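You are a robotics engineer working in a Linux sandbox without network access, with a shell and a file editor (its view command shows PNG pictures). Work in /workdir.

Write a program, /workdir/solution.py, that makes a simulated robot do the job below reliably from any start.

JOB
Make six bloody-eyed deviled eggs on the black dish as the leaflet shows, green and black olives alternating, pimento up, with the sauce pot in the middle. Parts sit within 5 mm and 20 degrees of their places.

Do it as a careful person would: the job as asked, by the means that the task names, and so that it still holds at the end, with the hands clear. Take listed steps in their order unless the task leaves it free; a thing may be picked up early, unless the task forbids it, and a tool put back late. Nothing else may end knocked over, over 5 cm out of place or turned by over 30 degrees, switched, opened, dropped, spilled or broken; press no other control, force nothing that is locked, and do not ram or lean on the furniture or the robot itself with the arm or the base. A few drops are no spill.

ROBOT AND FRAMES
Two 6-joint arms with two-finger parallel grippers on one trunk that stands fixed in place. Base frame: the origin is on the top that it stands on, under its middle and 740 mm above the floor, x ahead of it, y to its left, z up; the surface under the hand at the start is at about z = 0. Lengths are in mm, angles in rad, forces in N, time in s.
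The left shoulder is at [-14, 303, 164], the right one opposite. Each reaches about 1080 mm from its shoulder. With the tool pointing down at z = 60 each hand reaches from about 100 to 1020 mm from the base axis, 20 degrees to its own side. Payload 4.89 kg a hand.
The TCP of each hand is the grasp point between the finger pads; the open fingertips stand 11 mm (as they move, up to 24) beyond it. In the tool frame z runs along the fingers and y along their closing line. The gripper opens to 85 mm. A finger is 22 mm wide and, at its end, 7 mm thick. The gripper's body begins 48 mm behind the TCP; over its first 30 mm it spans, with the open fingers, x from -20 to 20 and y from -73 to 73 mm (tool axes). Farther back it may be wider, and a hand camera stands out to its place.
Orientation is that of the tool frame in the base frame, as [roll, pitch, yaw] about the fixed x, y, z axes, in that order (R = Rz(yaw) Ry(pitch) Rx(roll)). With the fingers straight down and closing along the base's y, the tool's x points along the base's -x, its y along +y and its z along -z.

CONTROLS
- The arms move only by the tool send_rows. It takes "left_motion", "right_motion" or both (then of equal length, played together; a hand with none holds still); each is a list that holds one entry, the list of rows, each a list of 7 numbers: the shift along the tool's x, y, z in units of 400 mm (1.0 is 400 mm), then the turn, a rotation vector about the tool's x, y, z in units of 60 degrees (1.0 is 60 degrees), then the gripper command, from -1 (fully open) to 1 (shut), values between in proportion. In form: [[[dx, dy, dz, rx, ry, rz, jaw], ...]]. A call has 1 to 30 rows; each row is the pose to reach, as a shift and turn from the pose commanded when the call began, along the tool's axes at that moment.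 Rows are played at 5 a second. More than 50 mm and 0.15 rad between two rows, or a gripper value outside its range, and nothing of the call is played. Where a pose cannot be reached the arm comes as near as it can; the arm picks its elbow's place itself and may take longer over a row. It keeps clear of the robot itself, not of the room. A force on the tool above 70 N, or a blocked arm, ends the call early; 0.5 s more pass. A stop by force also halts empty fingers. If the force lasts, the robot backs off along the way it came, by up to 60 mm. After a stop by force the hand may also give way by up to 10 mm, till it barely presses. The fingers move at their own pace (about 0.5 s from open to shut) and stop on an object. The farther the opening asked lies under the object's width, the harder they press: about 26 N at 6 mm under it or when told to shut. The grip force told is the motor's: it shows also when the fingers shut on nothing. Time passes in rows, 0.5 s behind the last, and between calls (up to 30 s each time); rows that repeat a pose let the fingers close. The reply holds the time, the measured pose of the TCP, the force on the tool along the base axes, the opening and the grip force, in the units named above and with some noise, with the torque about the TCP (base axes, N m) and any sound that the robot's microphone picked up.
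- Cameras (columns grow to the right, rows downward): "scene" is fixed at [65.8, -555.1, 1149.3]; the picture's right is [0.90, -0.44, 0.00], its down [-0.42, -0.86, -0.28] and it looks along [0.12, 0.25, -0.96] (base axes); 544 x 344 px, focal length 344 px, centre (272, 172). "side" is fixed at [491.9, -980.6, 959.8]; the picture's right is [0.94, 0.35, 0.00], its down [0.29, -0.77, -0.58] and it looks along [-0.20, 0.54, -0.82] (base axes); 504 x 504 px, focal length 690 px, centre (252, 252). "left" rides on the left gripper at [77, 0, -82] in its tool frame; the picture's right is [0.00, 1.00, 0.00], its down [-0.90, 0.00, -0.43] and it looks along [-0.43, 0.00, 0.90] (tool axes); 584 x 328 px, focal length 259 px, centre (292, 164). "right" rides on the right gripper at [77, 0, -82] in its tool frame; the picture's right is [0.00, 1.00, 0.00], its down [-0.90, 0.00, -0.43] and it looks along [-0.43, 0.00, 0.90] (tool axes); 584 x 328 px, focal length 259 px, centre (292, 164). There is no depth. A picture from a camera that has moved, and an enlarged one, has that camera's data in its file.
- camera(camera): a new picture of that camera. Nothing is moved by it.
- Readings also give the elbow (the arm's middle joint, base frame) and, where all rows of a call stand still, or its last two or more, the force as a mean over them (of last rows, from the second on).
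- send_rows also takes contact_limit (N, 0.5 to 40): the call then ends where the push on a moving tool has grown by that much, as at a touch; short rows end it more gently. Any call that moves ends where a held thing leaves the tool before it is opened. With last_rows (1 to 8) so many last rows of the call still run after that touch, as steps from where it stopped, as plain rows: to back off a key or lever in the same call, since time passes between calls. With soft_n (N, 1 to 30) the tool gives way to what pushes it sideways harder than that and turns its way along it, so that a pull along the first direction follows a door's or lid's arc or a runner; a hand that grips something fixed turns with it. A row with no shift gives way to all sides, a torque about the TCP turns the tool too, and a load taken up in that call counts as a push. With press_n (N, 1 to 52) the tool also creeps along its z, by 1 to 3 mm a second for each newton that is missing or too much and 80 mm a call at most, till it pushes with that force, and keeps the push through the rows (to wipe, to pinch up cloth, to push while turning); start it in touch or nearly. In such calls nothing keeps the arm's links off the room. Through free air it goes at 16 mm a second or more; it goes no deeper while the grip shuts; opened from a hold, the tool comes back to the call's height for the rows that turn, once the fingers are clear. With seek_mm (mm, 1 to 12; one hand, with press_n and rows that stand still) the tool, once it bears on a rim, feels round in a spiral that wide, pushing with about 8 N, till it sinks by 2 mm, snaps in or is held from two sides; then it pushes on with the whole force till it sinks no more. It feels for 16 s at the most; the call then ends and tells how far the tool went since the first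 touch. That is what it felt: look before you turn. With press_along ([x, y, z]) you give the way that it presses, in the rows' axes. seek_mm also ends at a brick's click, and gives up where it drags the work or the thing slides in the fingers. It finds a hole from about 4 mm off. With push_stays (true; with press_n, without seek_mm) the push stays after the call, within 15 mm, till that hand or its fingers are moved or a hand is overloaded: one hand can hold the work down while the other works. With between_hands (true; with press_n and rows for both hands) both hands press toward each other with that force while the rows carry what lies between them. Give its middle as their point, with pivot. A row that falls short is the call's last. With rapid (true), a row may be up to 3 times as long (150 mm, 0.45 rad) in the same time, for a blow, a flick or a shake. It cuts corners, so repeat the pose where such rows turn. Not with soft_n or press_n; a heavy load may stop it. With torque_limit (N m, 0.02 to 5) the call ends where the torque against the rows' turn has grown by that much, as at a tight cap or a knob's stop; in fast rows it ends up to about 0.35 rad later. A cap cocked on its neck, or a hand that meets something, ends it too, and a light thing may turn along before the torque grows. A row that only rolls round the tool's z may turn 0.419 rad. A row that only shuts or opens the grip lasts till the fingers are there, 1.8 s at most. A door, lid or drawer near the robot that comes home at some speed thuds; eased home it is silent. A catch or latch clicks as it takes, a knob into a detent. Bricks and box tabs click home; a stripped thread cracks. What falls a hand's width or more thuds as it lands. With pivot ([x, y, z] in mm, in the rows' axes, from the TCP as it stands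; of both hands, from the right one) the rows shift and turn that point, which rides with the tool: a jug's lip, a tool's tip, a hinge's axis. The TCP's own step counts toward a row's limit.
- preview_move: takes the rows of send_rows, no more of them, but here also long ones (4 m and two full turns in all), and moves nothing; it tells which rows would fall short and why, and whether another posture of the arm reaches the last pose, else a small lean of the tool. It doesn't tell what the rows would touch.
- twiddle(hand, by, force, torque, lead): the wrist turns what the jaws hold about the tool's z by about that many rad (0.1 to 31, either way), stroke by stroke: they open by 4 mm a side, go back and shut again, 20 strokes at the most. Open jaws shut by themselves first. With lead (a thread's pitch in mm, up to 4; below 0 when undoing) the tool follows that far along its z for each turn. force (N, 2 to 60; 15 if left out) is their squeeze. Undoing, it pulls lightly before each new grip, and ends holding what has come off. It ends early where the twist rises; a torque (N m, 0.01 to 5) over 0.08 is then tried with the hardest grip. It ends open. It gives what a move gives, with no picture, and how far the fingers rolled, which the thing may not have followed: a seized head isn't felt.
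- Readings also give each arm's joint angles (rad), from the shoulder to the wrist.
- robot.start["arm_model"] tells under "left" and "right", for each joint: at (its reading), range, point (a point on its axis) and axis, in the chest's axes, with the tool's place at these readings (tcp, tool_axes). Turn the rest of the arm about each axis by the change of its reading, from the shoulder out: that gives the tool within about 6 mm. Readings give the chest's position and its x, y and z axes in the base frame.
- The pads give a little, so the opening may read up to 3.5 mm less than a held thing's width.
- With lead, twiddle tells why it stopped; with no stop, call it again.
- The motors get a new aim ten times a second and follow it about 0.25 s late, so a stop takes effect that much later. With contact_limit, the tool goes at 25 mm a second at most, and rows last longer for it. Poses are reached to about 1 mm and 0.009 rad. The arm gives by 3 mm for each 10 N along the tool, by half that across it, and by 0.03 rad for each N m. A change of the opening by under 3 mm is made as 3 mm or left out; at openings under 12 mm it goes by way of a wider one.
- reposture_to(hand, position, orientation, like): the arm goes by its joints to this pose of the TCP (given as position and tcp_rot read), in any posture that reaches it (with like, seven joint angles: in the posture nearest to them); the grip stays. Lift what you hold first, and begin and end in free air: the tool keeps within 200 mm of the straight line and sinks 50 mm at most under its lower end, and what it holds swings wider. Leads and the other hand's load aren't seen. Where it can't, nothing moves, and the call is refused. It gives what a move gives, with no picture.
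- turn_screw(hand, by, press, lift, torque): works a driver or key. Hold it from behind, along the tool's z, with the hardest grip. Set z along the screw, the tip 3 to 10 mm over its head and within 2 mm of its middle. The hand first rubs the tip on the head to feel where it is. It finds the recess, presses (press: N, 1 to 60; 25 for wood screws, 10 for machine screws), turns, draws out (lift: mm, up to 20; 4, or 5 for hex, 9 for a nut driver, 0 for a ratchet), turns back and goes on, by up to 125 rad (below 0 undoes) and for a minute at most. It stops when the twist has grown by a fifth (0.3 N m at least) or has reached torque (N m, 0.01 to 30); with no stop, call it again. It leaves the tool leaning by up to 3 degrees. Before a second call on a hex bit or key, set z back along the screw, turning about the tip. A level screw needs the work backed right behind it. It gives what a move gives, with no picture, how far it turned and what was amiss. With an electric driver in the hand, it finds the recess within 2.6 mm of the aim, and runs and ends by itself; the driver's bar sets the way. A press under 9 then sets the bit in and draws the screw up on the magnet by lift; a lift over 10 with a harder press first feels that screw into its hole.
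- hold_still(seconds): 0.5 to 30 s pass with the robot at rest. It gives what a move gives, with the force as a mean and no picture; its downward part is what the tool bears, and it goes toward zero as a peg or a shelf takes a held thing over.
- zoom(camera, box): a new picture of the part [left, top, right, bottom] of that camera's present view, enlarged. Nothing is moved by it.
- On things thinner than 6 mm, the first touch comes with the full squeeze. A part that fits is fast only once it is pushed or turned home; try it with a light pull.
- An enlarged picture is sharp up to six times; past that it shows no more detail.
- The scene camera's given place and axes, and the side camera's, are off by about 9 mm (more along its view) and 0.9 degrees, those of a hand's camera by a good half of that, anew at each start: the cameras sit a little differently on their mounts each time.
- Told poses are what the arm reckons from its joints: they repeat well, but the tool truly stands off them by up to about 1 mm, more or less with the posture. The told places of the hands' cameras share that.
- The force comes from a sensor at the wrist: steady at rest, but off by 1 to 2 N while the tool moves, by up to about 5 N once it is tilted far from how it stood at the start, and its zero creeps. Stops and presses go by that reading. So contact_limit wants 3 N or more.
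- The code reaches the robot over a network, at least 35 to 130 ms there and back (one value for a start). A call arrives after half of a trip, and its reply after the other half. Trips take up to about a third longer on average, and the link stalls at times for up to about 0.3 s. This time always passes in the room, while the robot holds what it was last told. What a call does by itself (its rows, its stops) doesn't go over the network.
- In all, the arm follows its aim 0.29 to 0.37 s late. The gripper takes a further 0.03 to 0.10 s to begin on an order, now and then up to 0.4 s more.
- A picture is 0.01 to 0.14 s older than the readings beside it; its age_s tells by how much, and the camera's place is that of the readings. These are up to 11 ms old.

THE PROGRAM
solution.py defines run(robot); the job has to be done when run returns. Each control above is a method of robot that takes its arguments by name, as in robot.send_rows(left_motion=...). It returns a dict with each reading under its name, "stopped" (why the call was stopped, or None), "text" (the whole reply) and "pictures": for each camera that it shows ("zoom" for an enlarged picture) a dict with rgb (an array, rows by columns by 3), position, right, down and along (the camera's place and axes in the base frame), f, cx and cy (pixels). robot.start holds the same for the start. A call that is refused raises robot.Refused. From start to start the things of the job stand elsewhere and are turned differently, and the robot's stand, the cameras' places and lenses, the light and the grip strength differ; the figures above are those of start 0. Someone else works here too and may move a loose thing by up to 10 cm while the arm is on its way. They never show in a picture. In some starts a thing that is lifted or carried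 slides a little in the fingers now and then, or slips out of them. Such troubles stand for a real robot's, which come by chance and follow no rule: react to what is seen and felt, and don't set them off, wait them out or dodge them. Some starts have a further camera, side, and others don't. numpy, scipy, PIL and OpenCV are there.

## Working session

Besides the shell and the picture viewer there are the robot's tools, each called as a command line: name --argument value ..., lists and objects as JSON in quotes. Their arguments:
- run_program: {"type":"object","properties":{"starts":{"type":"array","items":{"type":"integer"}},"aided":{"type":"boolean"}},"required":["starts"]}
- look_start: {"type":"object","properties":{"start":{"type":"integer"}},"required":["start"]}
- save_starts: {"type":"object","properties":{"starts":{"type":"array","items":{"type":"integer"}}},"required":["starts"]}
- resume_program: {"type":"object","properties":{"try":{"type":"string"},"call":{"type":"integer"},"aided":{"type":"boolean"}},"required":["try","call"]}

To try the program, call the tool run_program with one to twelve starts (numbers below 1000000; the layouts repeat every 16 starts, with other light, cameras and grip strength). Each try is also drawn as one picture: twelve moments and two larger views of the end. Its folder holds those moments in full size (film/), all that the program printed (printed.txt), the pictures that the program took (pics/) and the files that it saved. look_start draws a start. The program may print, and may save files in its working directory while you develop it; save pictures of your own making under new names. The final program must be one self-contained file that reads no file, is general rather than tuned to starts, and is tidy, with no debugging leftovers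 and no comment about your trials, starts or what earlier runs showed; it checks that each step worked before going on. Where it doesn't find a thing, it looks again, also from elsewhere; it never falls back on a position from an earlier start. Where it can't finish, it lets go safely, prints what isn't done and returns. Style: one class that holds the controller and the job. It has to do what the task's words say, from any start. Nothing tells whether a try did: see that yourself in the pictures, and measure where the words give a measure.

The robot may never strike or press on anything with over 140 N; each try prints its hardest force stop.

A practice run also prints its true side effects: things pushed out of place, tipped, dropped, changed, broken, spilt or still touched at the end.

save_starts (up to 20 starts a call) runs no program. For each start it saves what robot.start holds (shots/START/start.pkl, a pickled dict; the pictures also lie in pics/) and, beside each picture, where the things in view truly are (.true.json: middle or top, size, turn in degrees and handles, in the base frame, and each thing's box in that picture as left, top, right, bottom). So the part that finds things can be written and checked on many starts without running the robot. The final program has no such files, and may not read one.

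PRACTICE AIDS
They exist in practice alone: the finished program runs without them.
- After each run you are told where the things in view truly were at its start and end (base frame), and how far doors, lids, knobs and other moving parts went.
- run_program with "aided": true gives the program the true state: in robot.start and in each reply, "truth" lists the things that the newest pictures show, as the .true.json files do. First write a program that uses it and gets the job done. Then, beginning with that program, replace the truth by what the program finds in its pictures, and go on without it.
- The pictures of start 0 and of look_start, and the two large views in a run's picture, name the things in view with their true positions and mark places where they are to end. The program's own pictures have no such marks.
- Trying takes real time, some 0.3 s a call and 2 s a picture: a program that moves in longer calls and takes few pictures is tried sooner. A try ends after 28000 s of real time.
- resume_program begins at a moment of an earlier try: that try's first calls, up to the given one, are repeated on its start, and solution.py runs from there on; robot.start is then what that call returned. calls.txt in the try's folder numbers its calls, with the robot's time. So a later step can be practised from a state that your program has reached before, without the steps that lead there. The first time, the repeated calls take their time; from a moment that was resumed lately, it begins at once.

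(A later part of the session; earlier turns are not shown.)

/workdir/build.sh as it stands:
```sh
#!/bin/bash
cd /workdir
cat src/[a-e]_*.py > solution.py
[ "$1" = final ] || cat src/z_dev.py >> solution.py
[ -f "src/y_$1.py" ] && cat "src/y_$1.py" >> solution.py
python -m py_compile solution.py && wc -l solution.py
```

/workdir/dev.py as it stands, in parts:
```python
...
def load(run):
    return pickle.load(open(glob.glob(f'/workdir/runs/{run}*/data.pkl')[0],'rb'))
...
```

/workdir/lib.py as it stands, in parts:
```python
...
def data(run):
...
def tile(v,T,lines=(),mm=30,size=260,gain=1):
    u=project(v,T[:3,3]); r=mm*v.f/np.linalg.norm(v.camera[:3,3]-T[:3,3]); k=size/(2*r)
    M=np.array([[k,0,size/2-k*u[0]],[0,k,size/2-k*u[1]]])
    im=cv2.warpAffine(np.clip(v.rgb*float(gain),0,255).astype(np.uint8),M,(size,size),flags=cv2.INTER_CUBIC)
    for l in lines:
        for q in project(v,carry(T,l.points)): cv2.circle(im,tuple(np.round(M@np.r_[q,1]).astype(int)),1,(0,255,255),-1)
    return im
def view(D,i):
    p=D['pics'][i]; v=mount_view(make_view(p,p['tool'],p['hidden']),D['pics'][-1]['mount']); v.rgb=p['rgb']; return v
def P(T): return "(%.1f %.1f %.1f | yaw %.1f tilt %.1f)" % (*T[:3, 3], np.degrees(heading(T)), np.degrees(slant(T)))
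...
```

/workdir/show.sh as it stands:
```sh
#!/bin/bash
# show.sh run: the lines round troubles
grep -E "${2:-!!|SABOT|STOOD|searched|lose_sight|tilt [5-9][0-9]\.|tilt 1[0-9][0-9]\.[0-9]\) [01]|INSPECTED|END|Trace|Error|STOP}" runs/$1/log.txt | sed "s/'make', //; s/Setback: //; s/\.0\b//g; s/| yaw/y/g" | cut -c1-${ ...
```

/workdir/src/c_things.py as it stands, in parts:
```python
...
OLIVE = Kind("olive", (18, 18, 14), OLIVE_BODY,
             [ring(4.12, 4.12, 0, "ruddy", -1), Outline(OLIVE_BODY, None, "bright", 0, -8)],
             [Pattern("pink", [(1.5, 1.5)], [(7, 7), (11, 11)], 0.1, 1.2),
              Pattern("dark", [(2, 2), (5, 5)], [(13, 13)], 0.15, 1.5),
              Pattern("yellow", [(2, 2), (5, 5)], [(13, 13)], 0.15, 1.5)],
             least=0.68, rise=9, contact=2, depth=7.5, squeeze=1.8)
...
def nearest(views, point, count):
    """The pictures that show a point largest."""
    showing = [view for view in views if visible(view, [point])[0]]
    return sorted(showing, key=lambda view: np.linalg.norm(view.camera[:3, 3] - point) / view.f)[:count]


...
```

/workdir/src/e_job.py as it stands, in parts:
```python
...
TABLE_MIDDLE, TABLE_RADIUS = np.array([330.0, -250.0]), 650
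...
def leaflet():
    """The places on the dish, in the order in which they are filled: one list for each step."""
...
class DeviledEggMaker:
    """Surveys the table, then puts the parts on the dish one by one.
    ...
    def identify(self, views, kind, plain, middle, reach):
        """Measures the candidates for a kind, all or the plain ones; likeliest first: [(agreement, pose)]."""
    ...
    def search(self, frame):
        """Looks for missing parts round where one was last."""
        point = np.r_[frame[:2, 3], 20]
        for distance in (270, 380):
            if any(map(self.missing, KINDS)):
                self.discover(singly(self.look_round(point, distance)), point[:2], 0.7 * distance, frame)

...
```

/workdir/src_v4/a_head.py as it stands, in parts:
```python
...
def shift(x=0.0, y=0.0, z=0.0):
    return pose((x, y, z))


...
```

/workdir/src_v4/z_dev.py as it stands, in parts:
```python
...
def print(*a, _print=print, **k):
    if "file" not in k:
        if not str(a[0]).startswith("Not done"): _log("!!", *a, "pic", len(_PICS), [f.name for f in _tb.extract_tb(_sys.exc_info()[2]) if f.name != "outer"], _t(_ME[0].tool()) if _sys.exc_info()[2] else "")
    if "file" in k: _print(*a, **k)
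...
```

```bash
cd /workdir && cat > t_sheet.py <<'EOF'
import sys,glob,json,re,numpy as np,cv2
from PIL import Image, ImageDraw
DISH={0:(373,-308),1:(362,-116),2:(286,-174),3:(297,-159),4:(341,-346),5:(341,-159),6:(264,-367),7:(339,-117),8:(198,-125),9:(257,-309),10:(347,-109),11:(321,-403),12:(380,-259),13:(324,-311),14:(324,-323),15:(260,-351)}
ims=[]
for d in sorted(glob.glob(f'runs/{sys.argv[1]}_*')):
    s=int(d.split('start')[1]); c=np.r_[DISH[s%16],44.]
    best=None
    for f in sorted(glob.glob(d+'/pics/*_right.png'),key=lambda f:int(re.search(r'(\d+)_right',f)[1]))[-4:]:
        J=json.load(open(f[:-3]+'json')); J=J.get('camera',J)
        R=np.array([J['right'],J['down'],J['along']]); p=np.array(J['position'])
        up=(p-c)[2]/np.linalg.norm(p-c)
        if best is None or up>best[0]: best=(up,f,J,R,p)
    _,f,J,R,p=best; N=380; k=230/N
    K=np.array([[J['f'],0,J['cx']-.5],[0,J['f'],J['cy']-.5],[0,0,1]]) if 'f' in J else None
    G=np.c_[(0,-k,0),(-k,0,0),c+(115,115,0)-p]
    im=cv2.warpPerspective(np.array(Image.open(f).convert('RGB')),K@R@G,(N,N),flags=cv2.INTER_CUBIC|cv2.WARP_INVERSE_MAP)
    im=(255*(im/255.)**0.75).astype(np.uint8)
    t=Image.fromarray(im); ImageDraw.Draw(t).text((4,4),str(s),fill=(255,255,255)); ims.append(t)
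S=Image.new('RGB',(N*4,N*((len(ims)+3)//4)))
for k,t in enumerate(ims): S.paste(t,(N*(k%4),N*(k//4)))
S.save('view/a.png')
EOF
ls runs/032_start5008/pics | tail -2; cat runs/032_start5008/pics/$(ls runs/032_start5008/pics | grep json | tail -1) | head -c 400; echo; python t_sheet.py 032
```

```text
581_right.json
581_right.png
{"position": [409.2, -314.8, 252.7], "right": [-0.3351, 0.9422, -0.0007], "down": [0.9422, 0.3351, -0.0013], "along": [-0.001, -0.0012, -1.0], "f": 259.0, "cx": 292.0, "cy": 164.0, "age_s": 0.021}
```

View /workdir/view/a.png

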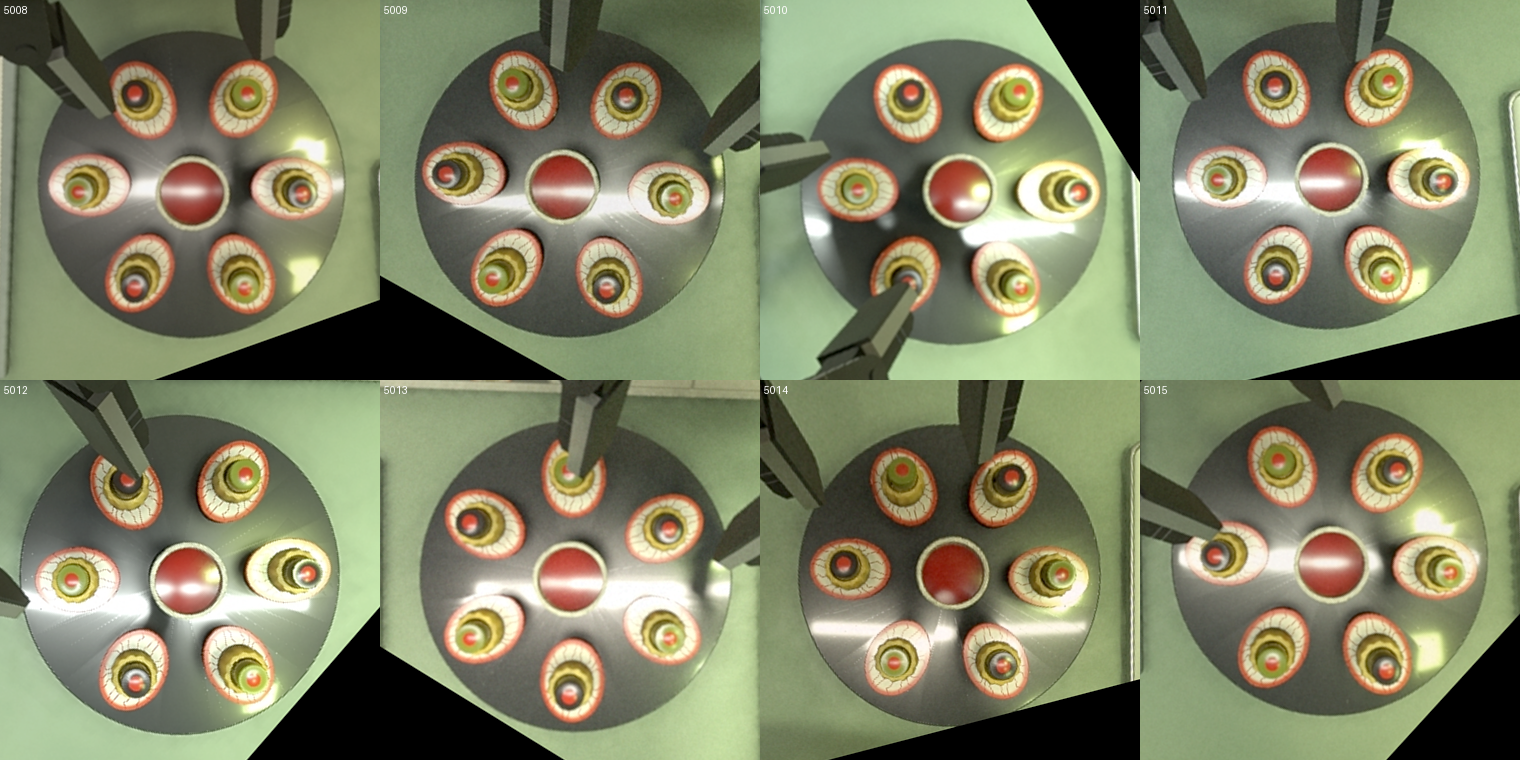

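run_program --starts '[5016,5017,5018,5019,5020,5021,5022,5023]'

```text
start 5016: the program ran to its end; ended at 720 s after 546 calls; force stops 0; side effects: none; picture: runs/033_start5016/film.png
truly, at the start (base frame, mm): deviled egg dish middle [198.0, -125.0, 8.0], turned -90.0 degrees; dyed egg half middle [179.0, 24.0, 10.0], turned 4.0 degrees; yolk ball middle [223.0, -297.0, 15.0], turned -89.0 degrees; green olive middle [329.0, -302.0, 11.0], turned -89.0 degrees; dyed egg half middle [358.0, -20.0, 10.0], turned 80.0 degrees; yolk ball middle [224.0, -359.0, 15.0], turned -89.0 degrees; black olive middle [330.0, -358.0, 11.0], turned -89.0 degrees; dyed egg half middle [85.0, 45.0, 10.0], turned -177.0 degrees; yolk ball middle [224.0, -421.0, 15.0], turned -89.0 degrees; green olive middle [376.0, -413.0, 11.0], turned -89.0 degrees; dyed egg half middle [271.0, 200.0, 19.0], turned -124.0 degrees; yolk ball middle [281.0, -296.0, 15.0], turned -89.0 degrees; black olive middle [330.0, -414.0, 11.0], turned -89.0 degrees; dyed egg half middle [372.0, 84.0, 19.0], turned -177.0 degrees; yolk ball middle [282.0, -358.0, 15.0], turned -89.0 degrees; green olive middle [376.0, -357.0, 11.0], turned -89.0 degrees
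truly, at the end (base frame, mm): deviled egg dish middle [198.0, -125.0, 8.0], turned -90.0 degrees; dyed egg half middle [257.0, -160.0, 18.0], turned -30.0 degrees; yolk ball middle [257.0, -159.0, 31.0], turned -75.0 degrees; green olive middle [139.0, -160.0, 44.0], turned -45.0 degrees; dyed egg half middle [197.0, -193.0, 18.0], turned 89.0 degrees; yolk ball middle [139.0, -159.0, 30.0], turned -90.0 degrees; black olive middle [140.0, -91.0, 44.0], turned 15.0 degrees; dyed egg half middle [198.0, -56.0, 18.0], turned -90.0 degrees; yolk ball middle [197.0, -193.0, 31.0], turned -45.0 degrees; green olive middle [258.0, -159.0, 44.0], turned -29.0 degrees; dyed egg half middle [257.0, -91.0, 18.0], turned -148.0 degrees; yolk ball middle [198.0, -56.0, 30.0], turned -61.0 degrees; black olive middle [196.0, -194.0, 44.0], turned -30.0 degrees; dyed egg half middle [139.0, -159.0, 18.0], turned -150.0 degrees; yolk ball middle [257.0, -91.0, 31.0], turned -105.0 degrees; green olive middle [198.0, -56.0, 44.0], turned -30.0 degrees

start 5017: the program ran to its end; ended at 748 s after 547 calls; force stops 0; side effects: none; picture: runs/033_start5017/film.png
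truly, at the start (base frame, mm): deviled egg dish middle [257.0, -309.0, 8.0], turned -5.0 degrees; dyed egg half middle [337.0, -18.0, 19.0], turned 3.0 degrees; yolk ball middle [282.0, -479.0, 15.0], turned -96.0 degrees; green olive middle [387.0, -495.0, 11.0], turned -96.0 degrees; dyed egg half middle [348.0, -118.0, 19.0], turned -35.0 degrees; yolk ball middle [276.0, -541.0, 15.0], turned -96.0 degrees; black olive middle [381.0, -551.0, 11.0], turned -96.0 degrees; dyed egg half middle [78.0, -79.0, 10.0], turned 93.0 degrees; yolk ball middle [270.0, -603.0, 15.0], turned -96.0 degrees; green olive middle [422.0, -611.0, 11.0], turned -96.0 degrees; dyed egg half middle [435.0, -18.0, 19.0], turned 121.0 degrees; yolk ball middle [340.0, -485.0, 15.0], turned -96.0 degrees; black olive middle [376.0, -607.0, 11.0], turned -96.0 degrees; dyed egg half middle [425.0, -306.0, 10.0], turned 102.0 degrees; yolk ball middle [334.0, -547.0, 15.0], turned -96.0 degrees; green olive middle [427.0, -556.0, 11.0], turned -96.0 degrees
truly, at the end (base frame, mm): deviled egg dish middle [257.0, -309.0, 8.0], turned -5.0 degrees; dyed egg half middle [188.0, -303.0, 18.0], turned 175.0 degrees; yolk ball middle [218.0, -365.0, 30.0], turned -100.0 degrees; green olive middle [219.0, -365.0, 44.0], turned -72.0 degrees; dyed egg half middle [286.0, -370.0, 18.0], turned -64.0 degrees; yolk ball middle [188.0, -303.0, 30.0], turned -99.0 degrees; black olive middle [190.0, -304.0, 44.0], turned -8.0 degrees; dyed egg half middle [228.0, -247.0, 18.0], turned -64.0 degrees; yolk ball middle [286.0, -370.0, 30.0], turned -57.0 degrees; green olive middle [229.0, -249.0, 44.0], turned -57.0 degrees; dyed egg half middle [296.0, -253.0, 18.0], turned 54.0 degrees;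 yolk ball middle [228.0, -248.0, 30.0], turned -86.0 degrees; black olive middle [285.0, -370.0, 44.0], turned -27.0 degrees; dyed egg half middle [325.0, -315.0, 18.0], turned -5.0 degrees; yolk ball middle [325.0, -315.0, 30.0], turned -117.0 degrees; green olive middle [325.0, -317.0, 44.0], turned -27.0 degrees
Setback: the egg half is not where it was

start 5018: the program ran to its end; ended at 768 s after 558 calls; force stops 0; side effects: none; picture: runs/033_start5018/film.png
truly, at the start (base frame, mm): deviled egg dish middle [347.0, -109.0, 8.0], turned -90.0 degrees; dyed egg half middle [224.0, 184.0, 14.0], turned -76.0 degrees; yolk ball middle [223.0, -280.0, 15.0], turned -88.0 degrees; green olive middle [329.0, -282.0, 11.0], turned -88.0 degrees; dyed egg half middle [176.0, -155.0, 10.0], turned 17.0 degrees; yolk ball middle [226.0, -342.0, 15.0], turned -88.0 degrees; black olive middle [332.0, -338.0, 11.0], turned -88.0 degrees; dyed egg half middle [134.0, -31.0, 10.0], turned -59.0 degrees; yolk ball middle [228.0, -404.0, 15.0], turned -88.0 degrees; green olive middle [380.0, -392.0, 11.0], turned -88.0 degrees; dyed egg half middle [315.0, 57.0, 19.0], turned -78.0 degrees; yolk ball middle [281.0, -278.0, 15.0], turned -88.0 degrees; black olive middle [334.0, -394.0, 11.0], turned -88.0 degrees; dyed egg half middle [385.0, 205.0, 19.0], turned -128.0 degrees; yolk ball middle [284.0, -340.0, 15.0], turned -88.0 degrees; green olive middle [378.0, -336.0, 11.0], turned -88.0 degrees
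truly, at the end (base frame, mm): deviled egg dish middle [347.0, -109.0, 8.0], turned -90.0 degrees; dyed egg half middle [407.0, -75.0, 18.0], turned -150.0 degrees; yolk ball middle [347.0, -177.0, 31.0], turned -72.0 degrees; green olive middle [289.0, -143.0, 44.0], turned -43.0 degrees; dyed egg half middle [289.0, -75.0, 18.0], turned 150.0 degrees; yolk ball middle [348.0, -41.0, 30.0], turned -102.0 degrees; black olive middle [290.0, -74.0, 44.0], turned -28.0 degrees; dyed egg half middle [348.0, -41.0, 18.0], turned -91.0 degrees; yolk ball middle [288.0, -143.0, 31.0], turned -72.0 degrees; green olive middle [405.0, -142.0, 44.0], turned -42.0 degrees; dyed egg half middle [347.0, -177.0, 18.0], turned -90.0 degrees; yolk ball middle [407.0, -75.0, 30.0], turned 2.0 degrees; black olive middle [347.0, -177.0, 44.0], turned -42.0 degrees; dyed egg half middle [288.0, -143.0, 18.0], turned -150.0 degrees; yolk ball middle [406.0, -143.0, 31.0], turned -102.0 degrees; green olive middle [346.0, -41.0, 44.0], turned -23.0 degrees
Setback: the olive is not where it was

start 5019: the program ran to its end; ended at 755 s after 597 calls; force stops 0; side effects: none; picture: runs/033_start5019/film.png
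truly, at the start (base frame, mm): deviled egg dish middle [321.0, -403.0, 8.0], turned 175.0 degrees; dyed egg half middle [268.0, -107.0, 19.0], turned -154.0 degrees; yolk ball middle [229.0, -576.0, 15.0], turned -95.0 degrees; green olive middle [334.0, -591.0, 11.0], turned -95.0 degrees; dyed egg half middle [370.0, -228.0, 19.0], turned 7.0 degrees; yolk ball middle [224.0, -638.0, 15.0], turned -95.0 degrees; black olive middle [330.0, -647.0, 11.0], turned -95.0 degrees; dyed egg half middle [161.0, -210.0, 10.0], turned 16.0 degrees; yolk ball middle [219.0, -700.0, 15.0], turned -95.0 degrees; green olive middle [371.0, -706.0, 11.0], turned -95.0 degrees; dyed egg half middle [352.0, -144.0, 19.0], turned 135.0 degrees; yolk ball middle [287.0, -581.0, 15.0], turned -95.0 degrees; black olive middle [325.0, -702.0, 11.0], turned -95.0 degrees; dyed egg half middle [449.0, -100.0, 19.0], turned -21.0 degrees; yolk ball middle [282.0, -643.0, 15.0], turned -95.0 degrees; green olive middle [375.0, -650.0, 11.0], turned -95.0 degrees
truly, at the end (base frame, mm): deviled egg dish middle [321.0, -403.0, 8.0], turned 175.0 degrees; dyed egg half middle [253.0, -398.0, 18.0], turned 175.0 degrees; yolk ball middle [253.0, -398.0, 30.0], turned -11.0 degrees; green olive middle [281.0, -459.0, 44.0], turned -70.0 degrees; dyed egg half middle [360.0, -347.0, 18.0], turned -125.0 degrees; yolk ball middle [282.0, -459.0, 30.0], turned -8.0 degrees; black olive middle [254.0, -398.0, 44.0], turned -40.0 degrees; dyed egg half middle [282.0, -459.0, 18.0], turned -125.0 degrees; yolk ball middle [360.0, -347.0, 30.0], turned -25.0 degrees; green olive middle [389.0, -409.0, 44.0], turned -53.0 degrees; dyed egg half middle [389.0, -409.0, 18.0], turned 176.0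 degrees; yolk ball middle [292.0, -341.0, 30.0], turned -26.0 degrees; black olive middle [360.0, -347.0, 44.0], turned -38.0 degrees; dyed egg half middle [350.0, -464.0, 18.0], turned -64.0 degrees; yolk ball middle [350.0, -464.0, 30.0], turned -57.0 degrees; green olive middle [292.0, -342.0, 44.0], turned -54.0 degrees
Setback: the egg half slipped out
Setback: the yolk slipped out
Setback: the yolk slipped out

start 5020: the program ran to its end; ended at 1032 s after 759 calls; force stops 0; side effects: none; picture: runs/033_start5020/film.png
truly, at the start (base frame, mm): deviled egg dish middle [380.0, -259.0, 8.0], turned -92.0 degrees; dyed egg half middle [399.0, 44.0, 19.0], turned 106.0 degrees; green olive middle [343.0, -435.0, 11.0], turned -84.0 degrees; dyed egg half middle [304.0, 57.0, 19.0], turned -153.0 degrees; yolk ball middle [243.0, -501.0, 15.0], turned -84.0 degrees; black olive middle [348.0, -491.0, 11.0], turned -84.0 degrees; dyed egg half middle [200.0, -203.0, 10.0], turned -116.0 degrees; yolk ball middle [249.0, -563.0, 15.0], turned -84.0 degrees; green olive middle [400.0, -542.0, 11.0], turned -84.0 degrees; dyed egg half middle [323.0, -30.0, 19.0], turned 87.0 degrees; yolk ball middle [294.0, -434.0, 15.0], turned -84.0 degrees; black olive middle [354.0, -546.0, 11.0], turned -84.0 degrees; dyed egg half middle [615.0, 17.0, 10.0], turned 119.0 degrees; yolk ball middle [301.0, -495.0, 15.0], turned -84.0 degrees; green olive middle [394.0, -486.0, 11.0], turned -84.0 degrees; dyed egg half middle [413.0, -67.0, 19.0], turned -31.0 degrees
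truly, at the end (base frame, mm): deviled egg dish middle [337.0, -241.0, 8.0], turned -92.0 degrees; dyed egg half middle [277.0, -272.0, 18.0], turned 28.0 degrees; yolk ball middle [277.0, -272.0, 30.0], turned -40.0 degrees; green olive middle [335.0, -310.0, 44.0], turned -59.0 degrees; dyed egg half middle [279.0, -204.0, 18.0], turned 150.0 degrees; yolk ball middle [335.0, -309.0, 30.0], turned -26.0 degrees; black olive middle [275.0, -273.0, 44.0], turned -43.0 degrees; dyed egg half middle [395.0, -278.0, 18.0], turned -32.0 degrees; yolk ball middle [395.0, -278.0, 31.0], turned 17.0 degrees; green olive middle [278.0, -205.0, 44.0], turned 30.0 degrees; dyed egg half middle [335.0, -309.0, 18.0], turned 88.0 degrees; yolk ball middle [279.0, -204.0, 30.0], turned -29.0 degrees; black olive middle [397.0, -277.0, 44.0], turned -26.0 degrees; dyed egg half middle [396.0, -207.0, 18.0], turned 29.0 degrees; yolk ball middle [339.0, -173.0, 30.0], turned -28.0 degrees; green olive middle [396.0, -209.0, 44.0], turned -44.0 degrees
Setback: the fingers met something at the egg half
Setback: the olive is not where it was
Setback: the olive is not where it was
Setback: no olive was at hand

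start 5021: the program ran to its end; ended at 752 s after 557 calls; force stops 0; side effects: none; picture: runs/033_start5021/film.png
truly, at the start (base frame, mm): deviled egg dish middle [324.0, -311.0, 8.0], turned -88.0 degrees; dyed egg half middle [129.0, -20.0, 10.0], turned 38.0 degrees; yolk ball middle [290.0, -494.0, 15.0], turned -85.0 degrees; green olive middle [396.0, -491.0, 11.0], turned -85.0 degrees; dyed egg half middle [474.0, -153.0, 19.0], turned -168.0 degrees; yolk ball middle [295.0, -556.0, 15.0], turned -85.0 degrees; black olive middle [401.0, -547.0, 11.0], turned -85.0 degrees; dyed egg half middle [70.0, -209.0, 10.0], turned 53.0 degrees; yolk ball middle [300.0, -618.0, 15.0], turned -85.0 degrees; green olive middle [451.0, -598.0, 11.0], turned -85.0 degrees; dyed egg half middle [268.0, -107.0, 19.0], turned 140.0 degrees; yolk ball middle [347.0, -489.0, 15.0], turned -85.0 degrees; black olive middle [406.0, -602.0, 11.0], turned -85.0 degrees; dyed egg half middle [493.0, 10.0, 10.0], turned -82.0 degrees; yolk ball middle [353.0, -551.0, 15.0], turned -85.0 degrees; green olive middle [446.0, -543.0, 11.0], turned -85.0 degrees
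truly, at the end (base frame, mm): deviled egg dish middle [324.0, -311.0, 8.0], turned -88.0 degrees; dyed egg half middle [381.0, -275.0, 18.0], turned 32.0 degrees; yolk ball middle [264.0, -349.0, 31.0], turned -53.0 degrees; green olive middle [265.0, -350.0, 44.0], turned -42.0 degrees; dyed egg half middle [321.0, -243.0, 18.0], turned 93.0 degrees; yolk ball middle [264.0, -279.0, 30.0], turned -57.0 degrees; black olive middle [263.0, -279.0, 44.0], turned -56.0 degrees; dyed egg half middle [384.0, -343.0, 18.0], turned -28.0 degrees; yolk ball middle [321.0, -243.0, 30.0], turned 7.0 degrees; green olive middle [384.0, -344.0, 44.0], turned -56.0 degrees; dyed egg half middle [327.0, -378.0, 18.0], turned 94.0 degrees; yolk ball middle [327.0, -378.0, 30.0], turned -48.0 degrees; black olive middle [382.0, -275.0, 44.0], turned -21.0 degrees; dyed egg half middle [264.0, -279.0, 18.0], turned 152.0 degrees; yolk ball middle [384.0, -343.0, 31.0], turned -36.0 degrees; green olive middle [322.0, -243.0, 44.0], turned -99.0 degrees
Setback: the yolk slipped out

start 5022: the program ran to its end; ended at 794 s after 566 calls; force stops 0; side effects: none; picture: runs/033_start5022/film.png
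truly, at the start (base frame, mm): deviled egg dish middle [324.0, -323.0, 8.0], turned -91.0 degrees; dyed egg half middle [455.0, -32.0, 19.0], turned -45.0 degrees; yolk ball middle [220.0, -493.0, 15.0], turned -90.0 degrees; green olive middle [326.0, -500.0, 11.0], turned -90.0 degrees; dyed egg half middle [79.0, -206.0, 10.0], turned -155.0 degrees; yolk ball middle [219.0, -555.0, 15.0], turned -90.0 degrees; black olive middle [325.0, -556.0, 11.0], turned -90.0 degrees; dyed egg half middle [283.0, -22.0, 19.0], turned 127.0 degrees; yolk ball middle [219.0, -617.0, 15.0], turned -90.0 degrees; green olive middle [371.0, -612.0, 11.0], turned -90.0 degrees; dyed egg half middle [361.0, -142.0, 19.0], turned -67.0 degrees; yolk ball middle [278.0, -494.0, 15.0], turned -90.0 degrees; black olive middle [325.0, -612.0, 11.0], turned -90.0 degrees; dyed egg half middle [124.0, -14.0, 10.0], turned 165.0 degrees; yolk ball middle [277.0, -556.0, 15.0], turned -90.0 degrees; green olive middle [371.0, -556.0, 11.0], turned -90.0 degrees
truly, at the end (base frame, mm): deviled egg dish middle [324.0, -323.0, 8.0], turned -91.0 degrees; dyed egg half middle [265.0, -288.0, 18.0], turned -30.0 degrees; yolk ball middle [265.0, -356.0, 31.0], turned -77.0 degrees; green olive middle [265.0, -356.0, 44.0], turned -61.0 degrees; dyed egg half middle [326.0, -255.0, 18.0], turned 90.0 degrees; yolk ball middle [265.0, -288.0, 31.0], turned -46.0 degrees; black olive middle [266.0, -288.0, 44.0], turned -31.0 degrees; dyed egg half middle [323.0, -392.0, 18.0], turned -90.0 degrees; yolk ball middle [326.0, -255.0, 31.0], turned -17.0 degrees; green olive middle [383.0, -359.0, 44.0], turned -46.0 degrees; dyed egg half middle [265.0, -356.0, 18.0], turned -151.0 degrees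; yolk ball middle [323.0, -392.0, 30.0], turned -1.0 degrees; black olive middle [383.0, -290.0, 44.0], turned -17.0 degrees; dyed egg half middle [383.0, -359.0, 18.0], turned -30.0 degrees; yolk ball middle [383.0, -359.0, 30.0], turned -30.0 degrees; green olive middle [326.0, -255.0, 44.0], turned -31.0 degrees
Setback: the yolk slipped out

start 5023: the program ran to its end; ended at 745 s after 563 calls; force stops 0; side effects: none; picture: runs/033_start5023/film.png
truly, at the start (base frame, mm): deviled egg dish middle [260.0, -351.0, 8.0], turned -86.0 degrees; dyed egg half middle [364.0, -34.0, 14.0], turned -41.0 degrees; yolk ball middle [229.0, -547.0, 15.0], turned -89.0 degrees; green olive middle [335.0, -551.0, 11.0], turned -89.0 degrees; dyed egg half middle [449.0, -434.0, 10.0], turned -61.0 degrees; yolk ball middle [230.0, -609.0, 15.0], turned -89.0 degrees; black olive middle [336.0, -607.0, 11.0], turned -89.0 degrees; dyed egg half middle [328.0, -179.0, 19.0], turned 3.0 degrees; yolk ball middle [232.0, -671.0, 15.0], turned -89.0 degrees; green olive middle [384.0, -662.0, 11.0], turned -89.0 degrees; dyed egg half middle [446.0, -330.0, 10.0], turned -117.0 degrees; yolk ball middle [287.0, -546.0, 15.0], turned -89.0 degrees; black olive middle [338.0, -663.0, 11.0], turned -89.0 degrees; dyed egg half middle [177.0, -95.0, 10.0], turned -168.0 degrees; yolk ball middle [288.0, -608.0, 15.0], turned -89.0 degrees; green olive middle [382.0, -606.0, 11.0], turned -89.0 degrees
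truly, at the end (base frame, mm): deviled egg dish middle [260.0, -351.0, 8.0], turned -86.0 degrees; dyed egg half middle [317.0, -313.0, 18.0], turned 34.0 degrees; yolk ball middle [204.0, -389.0, 31.0], turned -10.0 degrees; green olive middle [204.0, -389.0, 44.0], turned -25.0 degrees; dyed egg half middle [263.0, -420.0, 18.0], turned -87.0 degrees; yolk ball middle [198.0, -321.0, 30.0], turned 4.0 degrees; black olive middle [198.0, -321.0, 44.0], turned -25.0 degrees; dyed egg half middle [198.0, -321.0, 18.0], turned -27.0 degrees; yolk ball middle [321.0, -382.0, 31.0], turned -40.0 degrees; green olive middle [322.0, -382.0, 44.0], turned -55.0 degrees; dyed egg half middle [256.0, -283.0, 18.0], turned -86.0 degrees; yolk ball middle [263.0, -420.0, 30.0], turned -116.0 degrees; black olive middle [318.0, -313.0, 44.0], turned -26.0 degrees; dyed egg half middle [204.0, -389.0, 18.0], turned -146.0 degrees; yolk ball middle [256.0, -284.0, 30.0], turned -25.0 degrees; green olive middle [257.0, -285.0, 44.0], turned -39.0 degrees
Setback: the egg half was not between the fingers
```

```bash
cd /workdir && sed -i 's/c=np.r_\[DISH\[s%16\],44.\]/c=np.r_[{5020:(337,-241)}.get(s,DISH[s%16]),44.]/' t_sheet.py && python t_sheet.py 033; cut -c1-170 runs/033_start5020/calls.txt | sed -n '1,3p'; grep -n -i "stop" runs/033_start5020/calls.txt | cut -c1-220 | head; ls runs/033_start5020/film
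```

```text
1 4.7 s send_rows
2 5.7 s send_rows
3 7.0 s send_rows
00_0s.png
01_36s.png
02_58s.png
03_143s.png
04_181s.png
05_256s.png
06_318s.png
07_443s.png
08_550s.png
09_782s.png
10_915s.png
11_1032s.png
```

View /workdir/view/a.png

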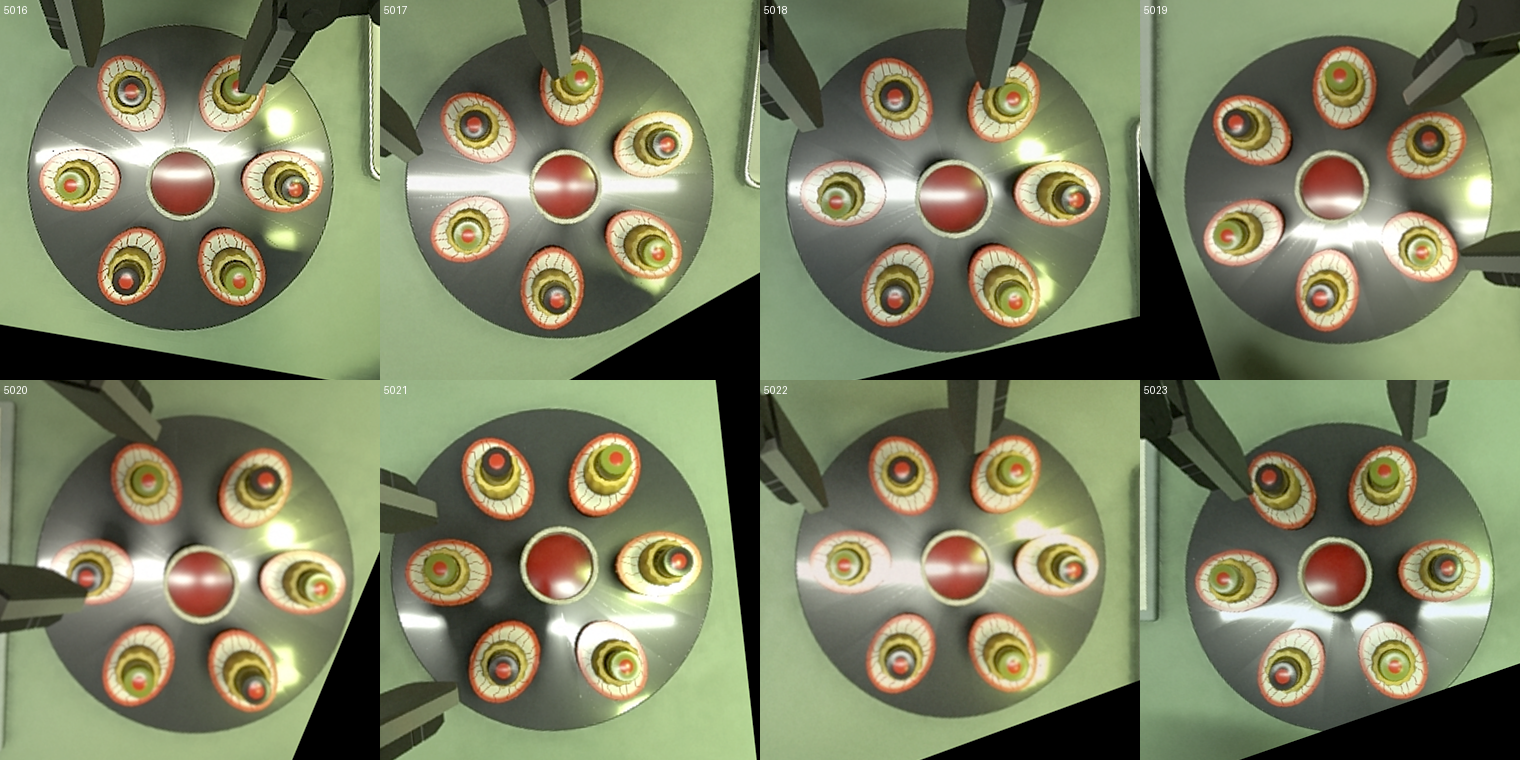

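View /workdir/runs/033_start5020/film.png

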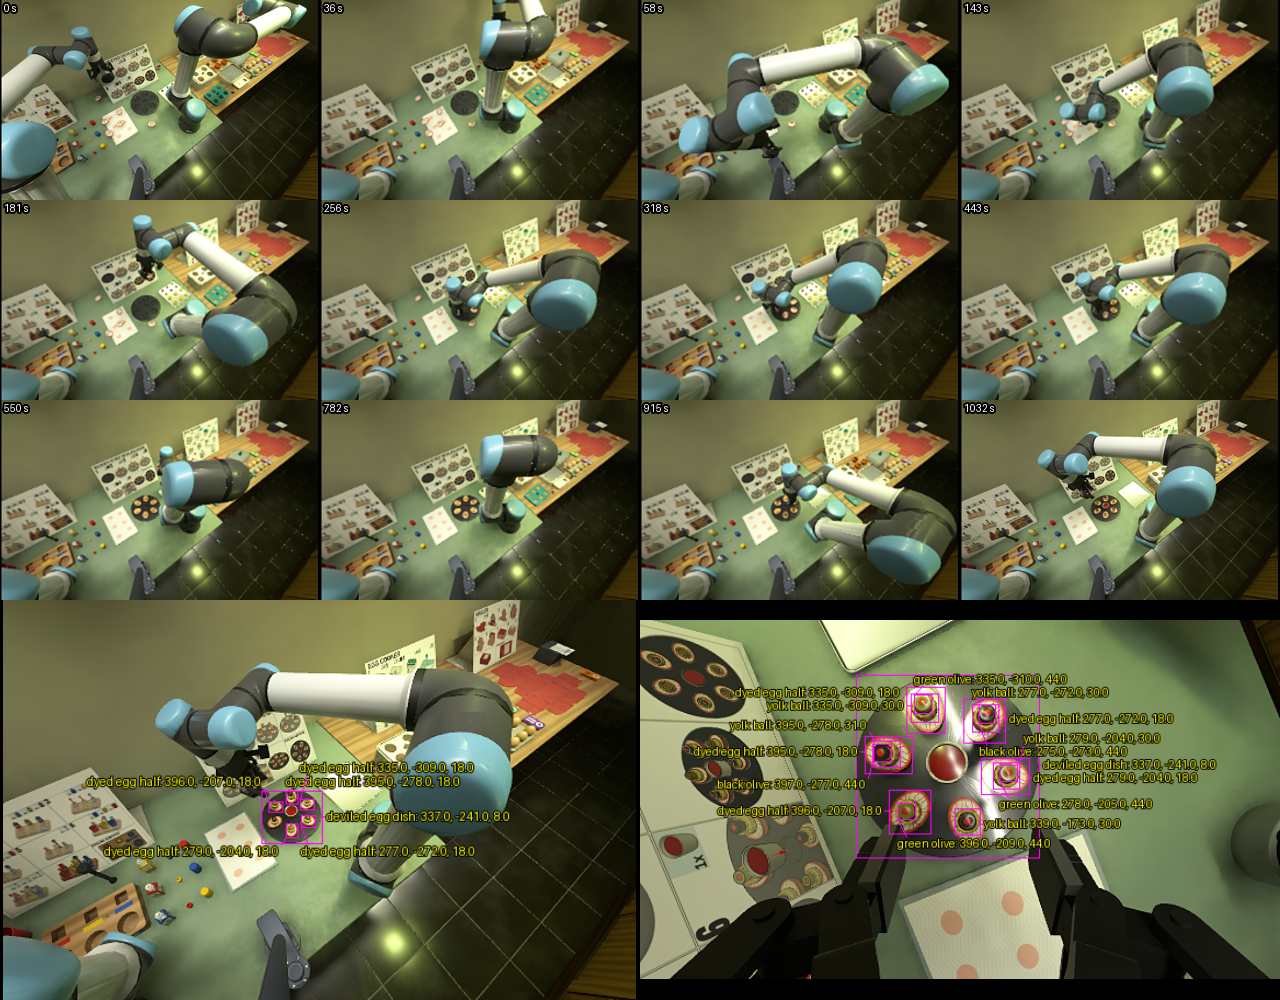

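```bash
cd /workdir && ./build.sh
```

```text
1618 solution.py
```

run_program --starts '[5020]' --aided true

```text
start 5020: the program ran to its end; ended at 1067 s after 782 calls; force stops 0; side effects: none; picture: runs/034_start5020/film.png
truly, at the start (base frame, mm): deviled egg dish middle [380.0, -259.0, 8.0], turned -92.0 degrees; dyed egg half middle [399.0, 44.0, 19.0], turned 106.0 degrees; green olive middle [343.0, -435.0, 11.0], turned -84.0 degrees; dyed egg half middle [304.0, 57.0, 19.0], turned -153.0 degrees; yolk ball middle [243.0, -501.0, 15.0], turned -84.0 degrees; black olive middle [348.0, -491.0, 11.0], turned -84.0 degrees; dyed egg half middle [200.0, -203.0, 10.0], turned -116.0 degrees; yolk ball middle [249.0, -563.0, 15.0], turned -84.0 degrees; green olive middle [400.0, -542.0, 11.0], turned -84.0 degrees; dyed egg half middle [323.0, -30.0, 19.0], turned 87.0 degrees; yolk ball middle [294.0, -434.0, 15.0], turned -84.0 degrees; black olive middle [354.0, -546.0, 11.0], turned -84.0 degrees; dyed egg half middle [615.0, 17.0, 10.0], turned 119.0 degrees; yolk ball middle [301.0, -495.0, 15.0], turned -84.0 degrees; green olive middle [394.0, -486.0, 11.0], turned -84.0 degrees; dyed egg half middle [413.0, -67.0, 19.0], turned -31.0 degrees
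truly, at the end (base frame, mm): deviled egg dish middle [380.0, -259.0, 8.0], turned -92.0 degrees; dyed egg half middle [323.0, -224.0, 18.0], turned -32.0 degrees; yolk ball middle [320.0, -291.0, 30.0], turned -73.0 degrees; green olive middle [323.0, -224.0, 44.0], turned -44.0 degrees; dyed egg half middle [437.0, -296.0, 18.0], turned 150.0 degrees; yolk ball middle [323.0, -224.0, 30.0], turned -69.0 degrees; black olive middle [320.0, -293.0, 44.0], turned -43.0 degrees; dyed egg half middle [320.0, -291.0, 18.0], turned -153.0 degrees; yolk ball middle [382.0, -192.0, 31.0], turned 3.0 degrees; green olive middle [378.0, -328.0, 44.0], turned -40.0 degrees; dyed egg half middle [382.0, -192.0, 18.0], turned 88.0 degrees; yolk ball middle [377.0, -327.0, 31.0], turned -76.0 degrees; black olive middle [384.0, -192.0, 44.0], turned -6.0 degrees; dyed egg half middle [438.0, -227.0, 18.0], turned -155.0 degrees; yolk ball middle [437.0, -296.0, 30.0], turned -87.0 degrees; green olive middle [440.0, -228.0, 44.0], turned -43.0 degrees
placed 19 setbacks 5
```

```bash
cd /workdir && cp final_v1.py solution.py; ./show.sh 034_start5020 '!!|searched|lose_|END|STOP|\] dish|loose olive|cloud' 175
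```

```text
[104.9] dish (380.2 -259.4 14.8 y 28 tilt 0) 0.91 [([380, -259, 8], -92)]
[104.9]    loose olive black (348.5 -491.3 18.4 y -0 tilt 0)   TRUE err [ 0.5 -0.3  0.4] yaw -84 tilt 0 black
[104.9]    loose olive green (343.1 -435.6 17.7 y 0 tilt 0)   TRUE err [ 0.1 -0.6 -0.3] yaw -84 tilt 0 green
[104.9]    loose olive black (354.3 -547.1 17.3 y -0 tilt 0)   TRUE err [ 0.3 -1.1 -0.7] yaw -84 tilt 0 black
[104.9]    loose olive black (389.6 -430.4 17.3 y -0 tilt 0)   TRUE ?
[104.9]    loose olive green (400.6 -542 16.1 y -0 tilt 0)   TRUE err [ 0.6 -0.  -1.9] yaw -84 tilt 0 green
[104.9]    loose olive black (473.1 355.9 0.9 y 180 tilt 180)   TRUE ?
[104.9] cloud 17818 wall 703.0188495322823 cpu 60
[152]   seat (320.2 -292.1 27.9 y -152 tilt 0) ['0.98', '0.90'] dish (380.1 -260.1 14.9 y 28 tilt 0)
[182.5]   seat (321.9 -223.8 27.9 y 148 tilt 0) ['1.00', '0.81'] dish (379.7 -259.7 14.9 y 28 tilt 0)
[211.7]   seat (377.8 -327.8 27.9 y -92 tilt 0) ['0.99', '0.89'] dish (380 -259.9 14.9 y 28 tilt 0)
[242.3]   seat (382.7 -192.2 27.8 y 88 tilt 0) ['1.00', '0.90'] dish (380.5 -260.2 14.8 y 28 tilt 0)
[273.8]   seat (437.9 -295.6 27.8 y -32 tilt 0) ['1.01', '0.84'] dish (380 -259.9 14.8 y 28 tilt 0)
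[279.2]   lower short 0.5 STOP (438.3 -295.5 39.8 y -33 tilt 1) 41.3 3.9
[337]   seat (439.8 -227.7 27.8 y 28 tilt 0) ['1.01', '0.77'] dish (379.8 -259.7 14.8 y 28 tilt 0)
[362.8]   seat (320.4 -292.3 41.8 y -152 tilt 0) ['0.71', '0.73'] dish (380.4 -260 14.8 y 28 tilt 0)
[389.1]   seat (323.1 -224.6 41.8 y 148 tilt 0) ['0.74', '0.85'] dish (380.1 -260.1 14.8 y 28 tilt 0)
[403.1]   lose_sight (286.1 -425.6 36.2 y 9 tilt 0) 0.20   TRUE ? pic 106
[403.1] !! the yolk is not where it was pic 106 ['fill', 'examine', 'lose_sight'] (377.9 -456 80.6 y 31 tilt 26)
[412.6] searched (294.7 -434.3 25.9 y 0 tilt 180) missing [0, 0, 0, 0] last [('yolk', '', '(265.8 -442.4 25.6 y -0 tilt 0)')] pic 110
[430.2]   seat (377.6 -327.8 41.8 y -92 tilt 0) ['0.76', '0.79'] dish (379.9 -260 14.8 y 28 tilt 0)
[463.3]   seat (382.7 -192.6 41.8 y 88 tilt 0) ['0.71', '0.79'] dish (379.9 -259.9 14.8 y 28 tilt 0)
[494.6]   seat (437 -296.9 41.9 y -32 tilt 0) ['0.74', '0.74'] dish (380.3 -260.2 14.9 y 28 tilt 0)
[523.3]   seat (438.1 -227.5 41.9 y 28 tilt 0) ['0.78', '0.74'] dish (380 -259.8 14.9 y 28 tilt 0)
[551.7]   seat (323.4 -224.4 50.9 y 148 tilt 0) ['0.75', '0.91'] dish (380 -259.7 14.9 y 28 tilt 0)
[577.6]   seat (378 -328 50.9 y -92 tilt 0) ['0.70', '0.94'] dish (380 -260.2 14.9 y 28 tilt 0)
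[615.3]   lose_sight (470.1 360 3.9 y -171 tilt 85.4) 0.55   TRUE ? pic 174
[615.3] !! the olive is not where it was pic 174 ['fill', 'examine', 'lose_sight'] (389.9 307.8 185.2 y -59 tilt 0)
[624.1] searched (473.1 355.9 0.9 y -0 tilt 0) missing [0, 0, 0, 0] last [('olive', 'black', '(408.4 509.5 5 y 2 tilt 18.1)')] pic 178
[682]   lose_sight (400.7 499.4 6.3 y 3 tilt 84.7) 0.39   TRUE ? pic 192
[682] !! the olive is not where it was pic 192 ['fill', 'examine', 'lose_sight'] (413.1 426.7 108.2 y -51 tilt 26)
[697.7] searched (473.1 355.9 0.9 y -0 tilt 0) missing [0, 0, 0, 0] last [('olive', 'black', '(390 429.4 35.3 y -0 tilt 46.6)')] pic 196
[750]   lose_sight (397.7 423.7 32.6 y -0 tilt 71.1) 0.48   TRUE ? pic 212
[750] !! the olive is not where it was pic 212 ['fill', 'examine', 'lose_sight'] (371.7 329 138 y -52 tilt 26)
[784.1] searched (473.1 355.9 0.9 y -0 tilt 0) missing [0, 0, 1, 0] last [('sauce pot', '', '(615.8 -557.5 35.1 y 0 tilt 0)')] pic 220
[889.5] dish (380.2 -259.5 14.7 y 28 tilt 0) 0.60 [([380, -259, 8], -92)]
[889.5]    loose olive black (348.3 -491.2 18.1 y 0 tilt 0)   TRUE err [ 0.3 -0.2  0.1] yaw -84 tilt 0 black
[889.5]    loose olive black (354 -546.8 17.2 y -0 tilt 0)   TRUE err [-0.  -0.8 -0.8] yaw -84 tilt 0 black
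[889.5]    loose olive black (389.1 -430.4 17.3 y -0 tilt 0)   TRUE ?
[889.5]    loose olive green (395.4 -486.2 16.1 y 0 tilt 0)   TRUE err [ 1.4 -0.2 -1.9] yaw -84 tilt 0 green
[889.5] cloud 18229 wall 703.0188495322823 cpu 206
[889.5] !! no olive was at hand pic 260 ['fill'] (462.7 -165.8 164.4 y 101 tilt 26)
[919.8]   seat (439.6 -228 50.7 y 28 tilt 0) ['0.77', '0.93'] dish (380.1 -260 14.7 y 28 tilt 0)
[945.1]   seat (320.6 -292.7 50.7 y -152 tilt 0) ['0.64', '0.97'] dish (380 -260 14.7 y 28 tilt 0)
[975.7]   seat (383.4 -192.5 50.7 y 88 tilt 0) ['0.74', '0.93'] dish (379.9 -259.7 14.7 y 28 tilt 0)
[1001]   seat (437.2 -297.2 50.8 y -32 tilt 0) ['0.68', '0.93'] dish (380.4 -260.2 14.8 y 28 tilt 0)
[1049.7]   seat (380.1 -259.9 43.8 y 28 tilt 0) ['1.08', '0.73'] dish (380.1 -259.9 14.8 y 28 tilt 0)
[1066.8] END cpu 218 rss 272
```

```bash
cd /workdir && cat > t_x.py <<'EOF'
from lib import *
import json,re,glob
from PIL import Image
# 1: when did the dish move in the unaided try?
d='runs/033_start5020'
calls=[l.split() for l in open(d+'/calls.txt')]
print(' '.join(f"{c[0]}:{c[1]}:{c[3][:4]}" for c in calls if 118<float(c[1])<185))
# 2: survey of the logged replay
D=data('034_start5020'); n=[i for i,p in enumerate(D['pics']) if p['time']<105 and p['by'][-1] in('survey','calibrate')]
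vs=[view(D,i) for i in n]; print(len(vs))
J=DeviledEggMaker.__new__(DeviledEggMaker)
J.cloud=np.zeros((0,3)); J.dish=D['dish']; J.wall=690; J.steps=leaflet(); J.places=[p for s in J.steps for p in s]; J.loose=[]; J.mirages=[]; J.held=None
for plain in (True,False):
    print('plain',plain)
    for a,f in J.identify(vs,OLIVE,plain,TABLE_MIDDLE,TABLE_RADIUS)[:9]: print('  %.2f'%a,P(f))
T=shift(394,-486,18); F=shift(473,356,5)
tiles=[tile(v,T,(),25,200) for v in nearest(vs,T[:3,3],5)]+[tile(v,F,(),25,200) for v in nearest(vs,F[:3,3],2)]
Image.fromarray(np.hstack(tiles)).save('view/a.png')
EOF
python t_x.py
```

```text
82:143.4:send 83:143.4:came 84:144.7:send 85:144.8:came 86:146.1:send 87:146.1:came 88:147.4:send 89:147.4:came 90:150.4:send 91:150.4:zoom 92:151.7:send 93:153.5:send 94:155.0:send 95:156.4:send 96:160.9:send 97:161.0:came 98:162.3:send 99:162.3:came 100:164.0:send 101:164.1:came 102:165.3:send 103:165.4:came 104:168.8:send 105:168.9:zoom 106:170.2:send 107:171.9:send 108:173.3:send 109:175.0:send 110:178.5:send 111:178.5:zoom 112:178.6:came 113:181.2:send 114:181.2:came 115:182.7:send 116:182.8:came 117:184.6:send 118:184.7:came
34
plain True
  0.96 (348.5 -491.3 18.4 | yaw -0.0 tilt 0.0)
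  0.90 (343.1 -435.6 17.7 | yaw 0.0 tilt 0.0)
  0.95 (354.3 -547.1 17.3 | yaw -0.0 tilt 0.0)
  0.86 (389.6 -430.4 17.3 | yaw -0.0 tilt 0.0)
  0.77 (400.6 -542.0 16.1 | yaw -0.0 tilt 0.0)
  0.66 (394.9 -486.0 17.2 | yaw 0.0 tilt 0.0)
  0.41 (500.4 -860.2 40.7 | yaw 0.0 tilt 0.0)
  0.46 (329.3 62.9 27.2 | yaw -0.6 tilt 0.0)
  0.35 (542.7 -325.6 35.6 | yaw -13.6 tilt 0.0)
plain False
  0.96 (348.5 -491.3 18.4 | yaw -0.0 tilt 0.0)
  0.95 (354.3 -547.1 17.3 | yaw -0.0 tilt 0.0)
  0.90 (343.1 -435.6 17.7 | yaw 0.0 tilt 0.0)
  0.88 (473.1 355.9 0.9 | yaw 180.0 tilt 180.0)
  0.86 (389.6 -430.4 17.3 | yaw -0.0 tilt 0.0)
  0.77 (394.9 -485.9 17.1 | yaw -7.9 tilt 26.2)
  0.63 (353.4 183.7 3.5 | yaw -1.3 tilt 75.9)
  0.62 (246.9 181.4 -3.6 | yaw -70.0 tilt 95.2)
  0.49 (391.0 349.1 32.6 | yaw 3.8 tilt 63.6)
```

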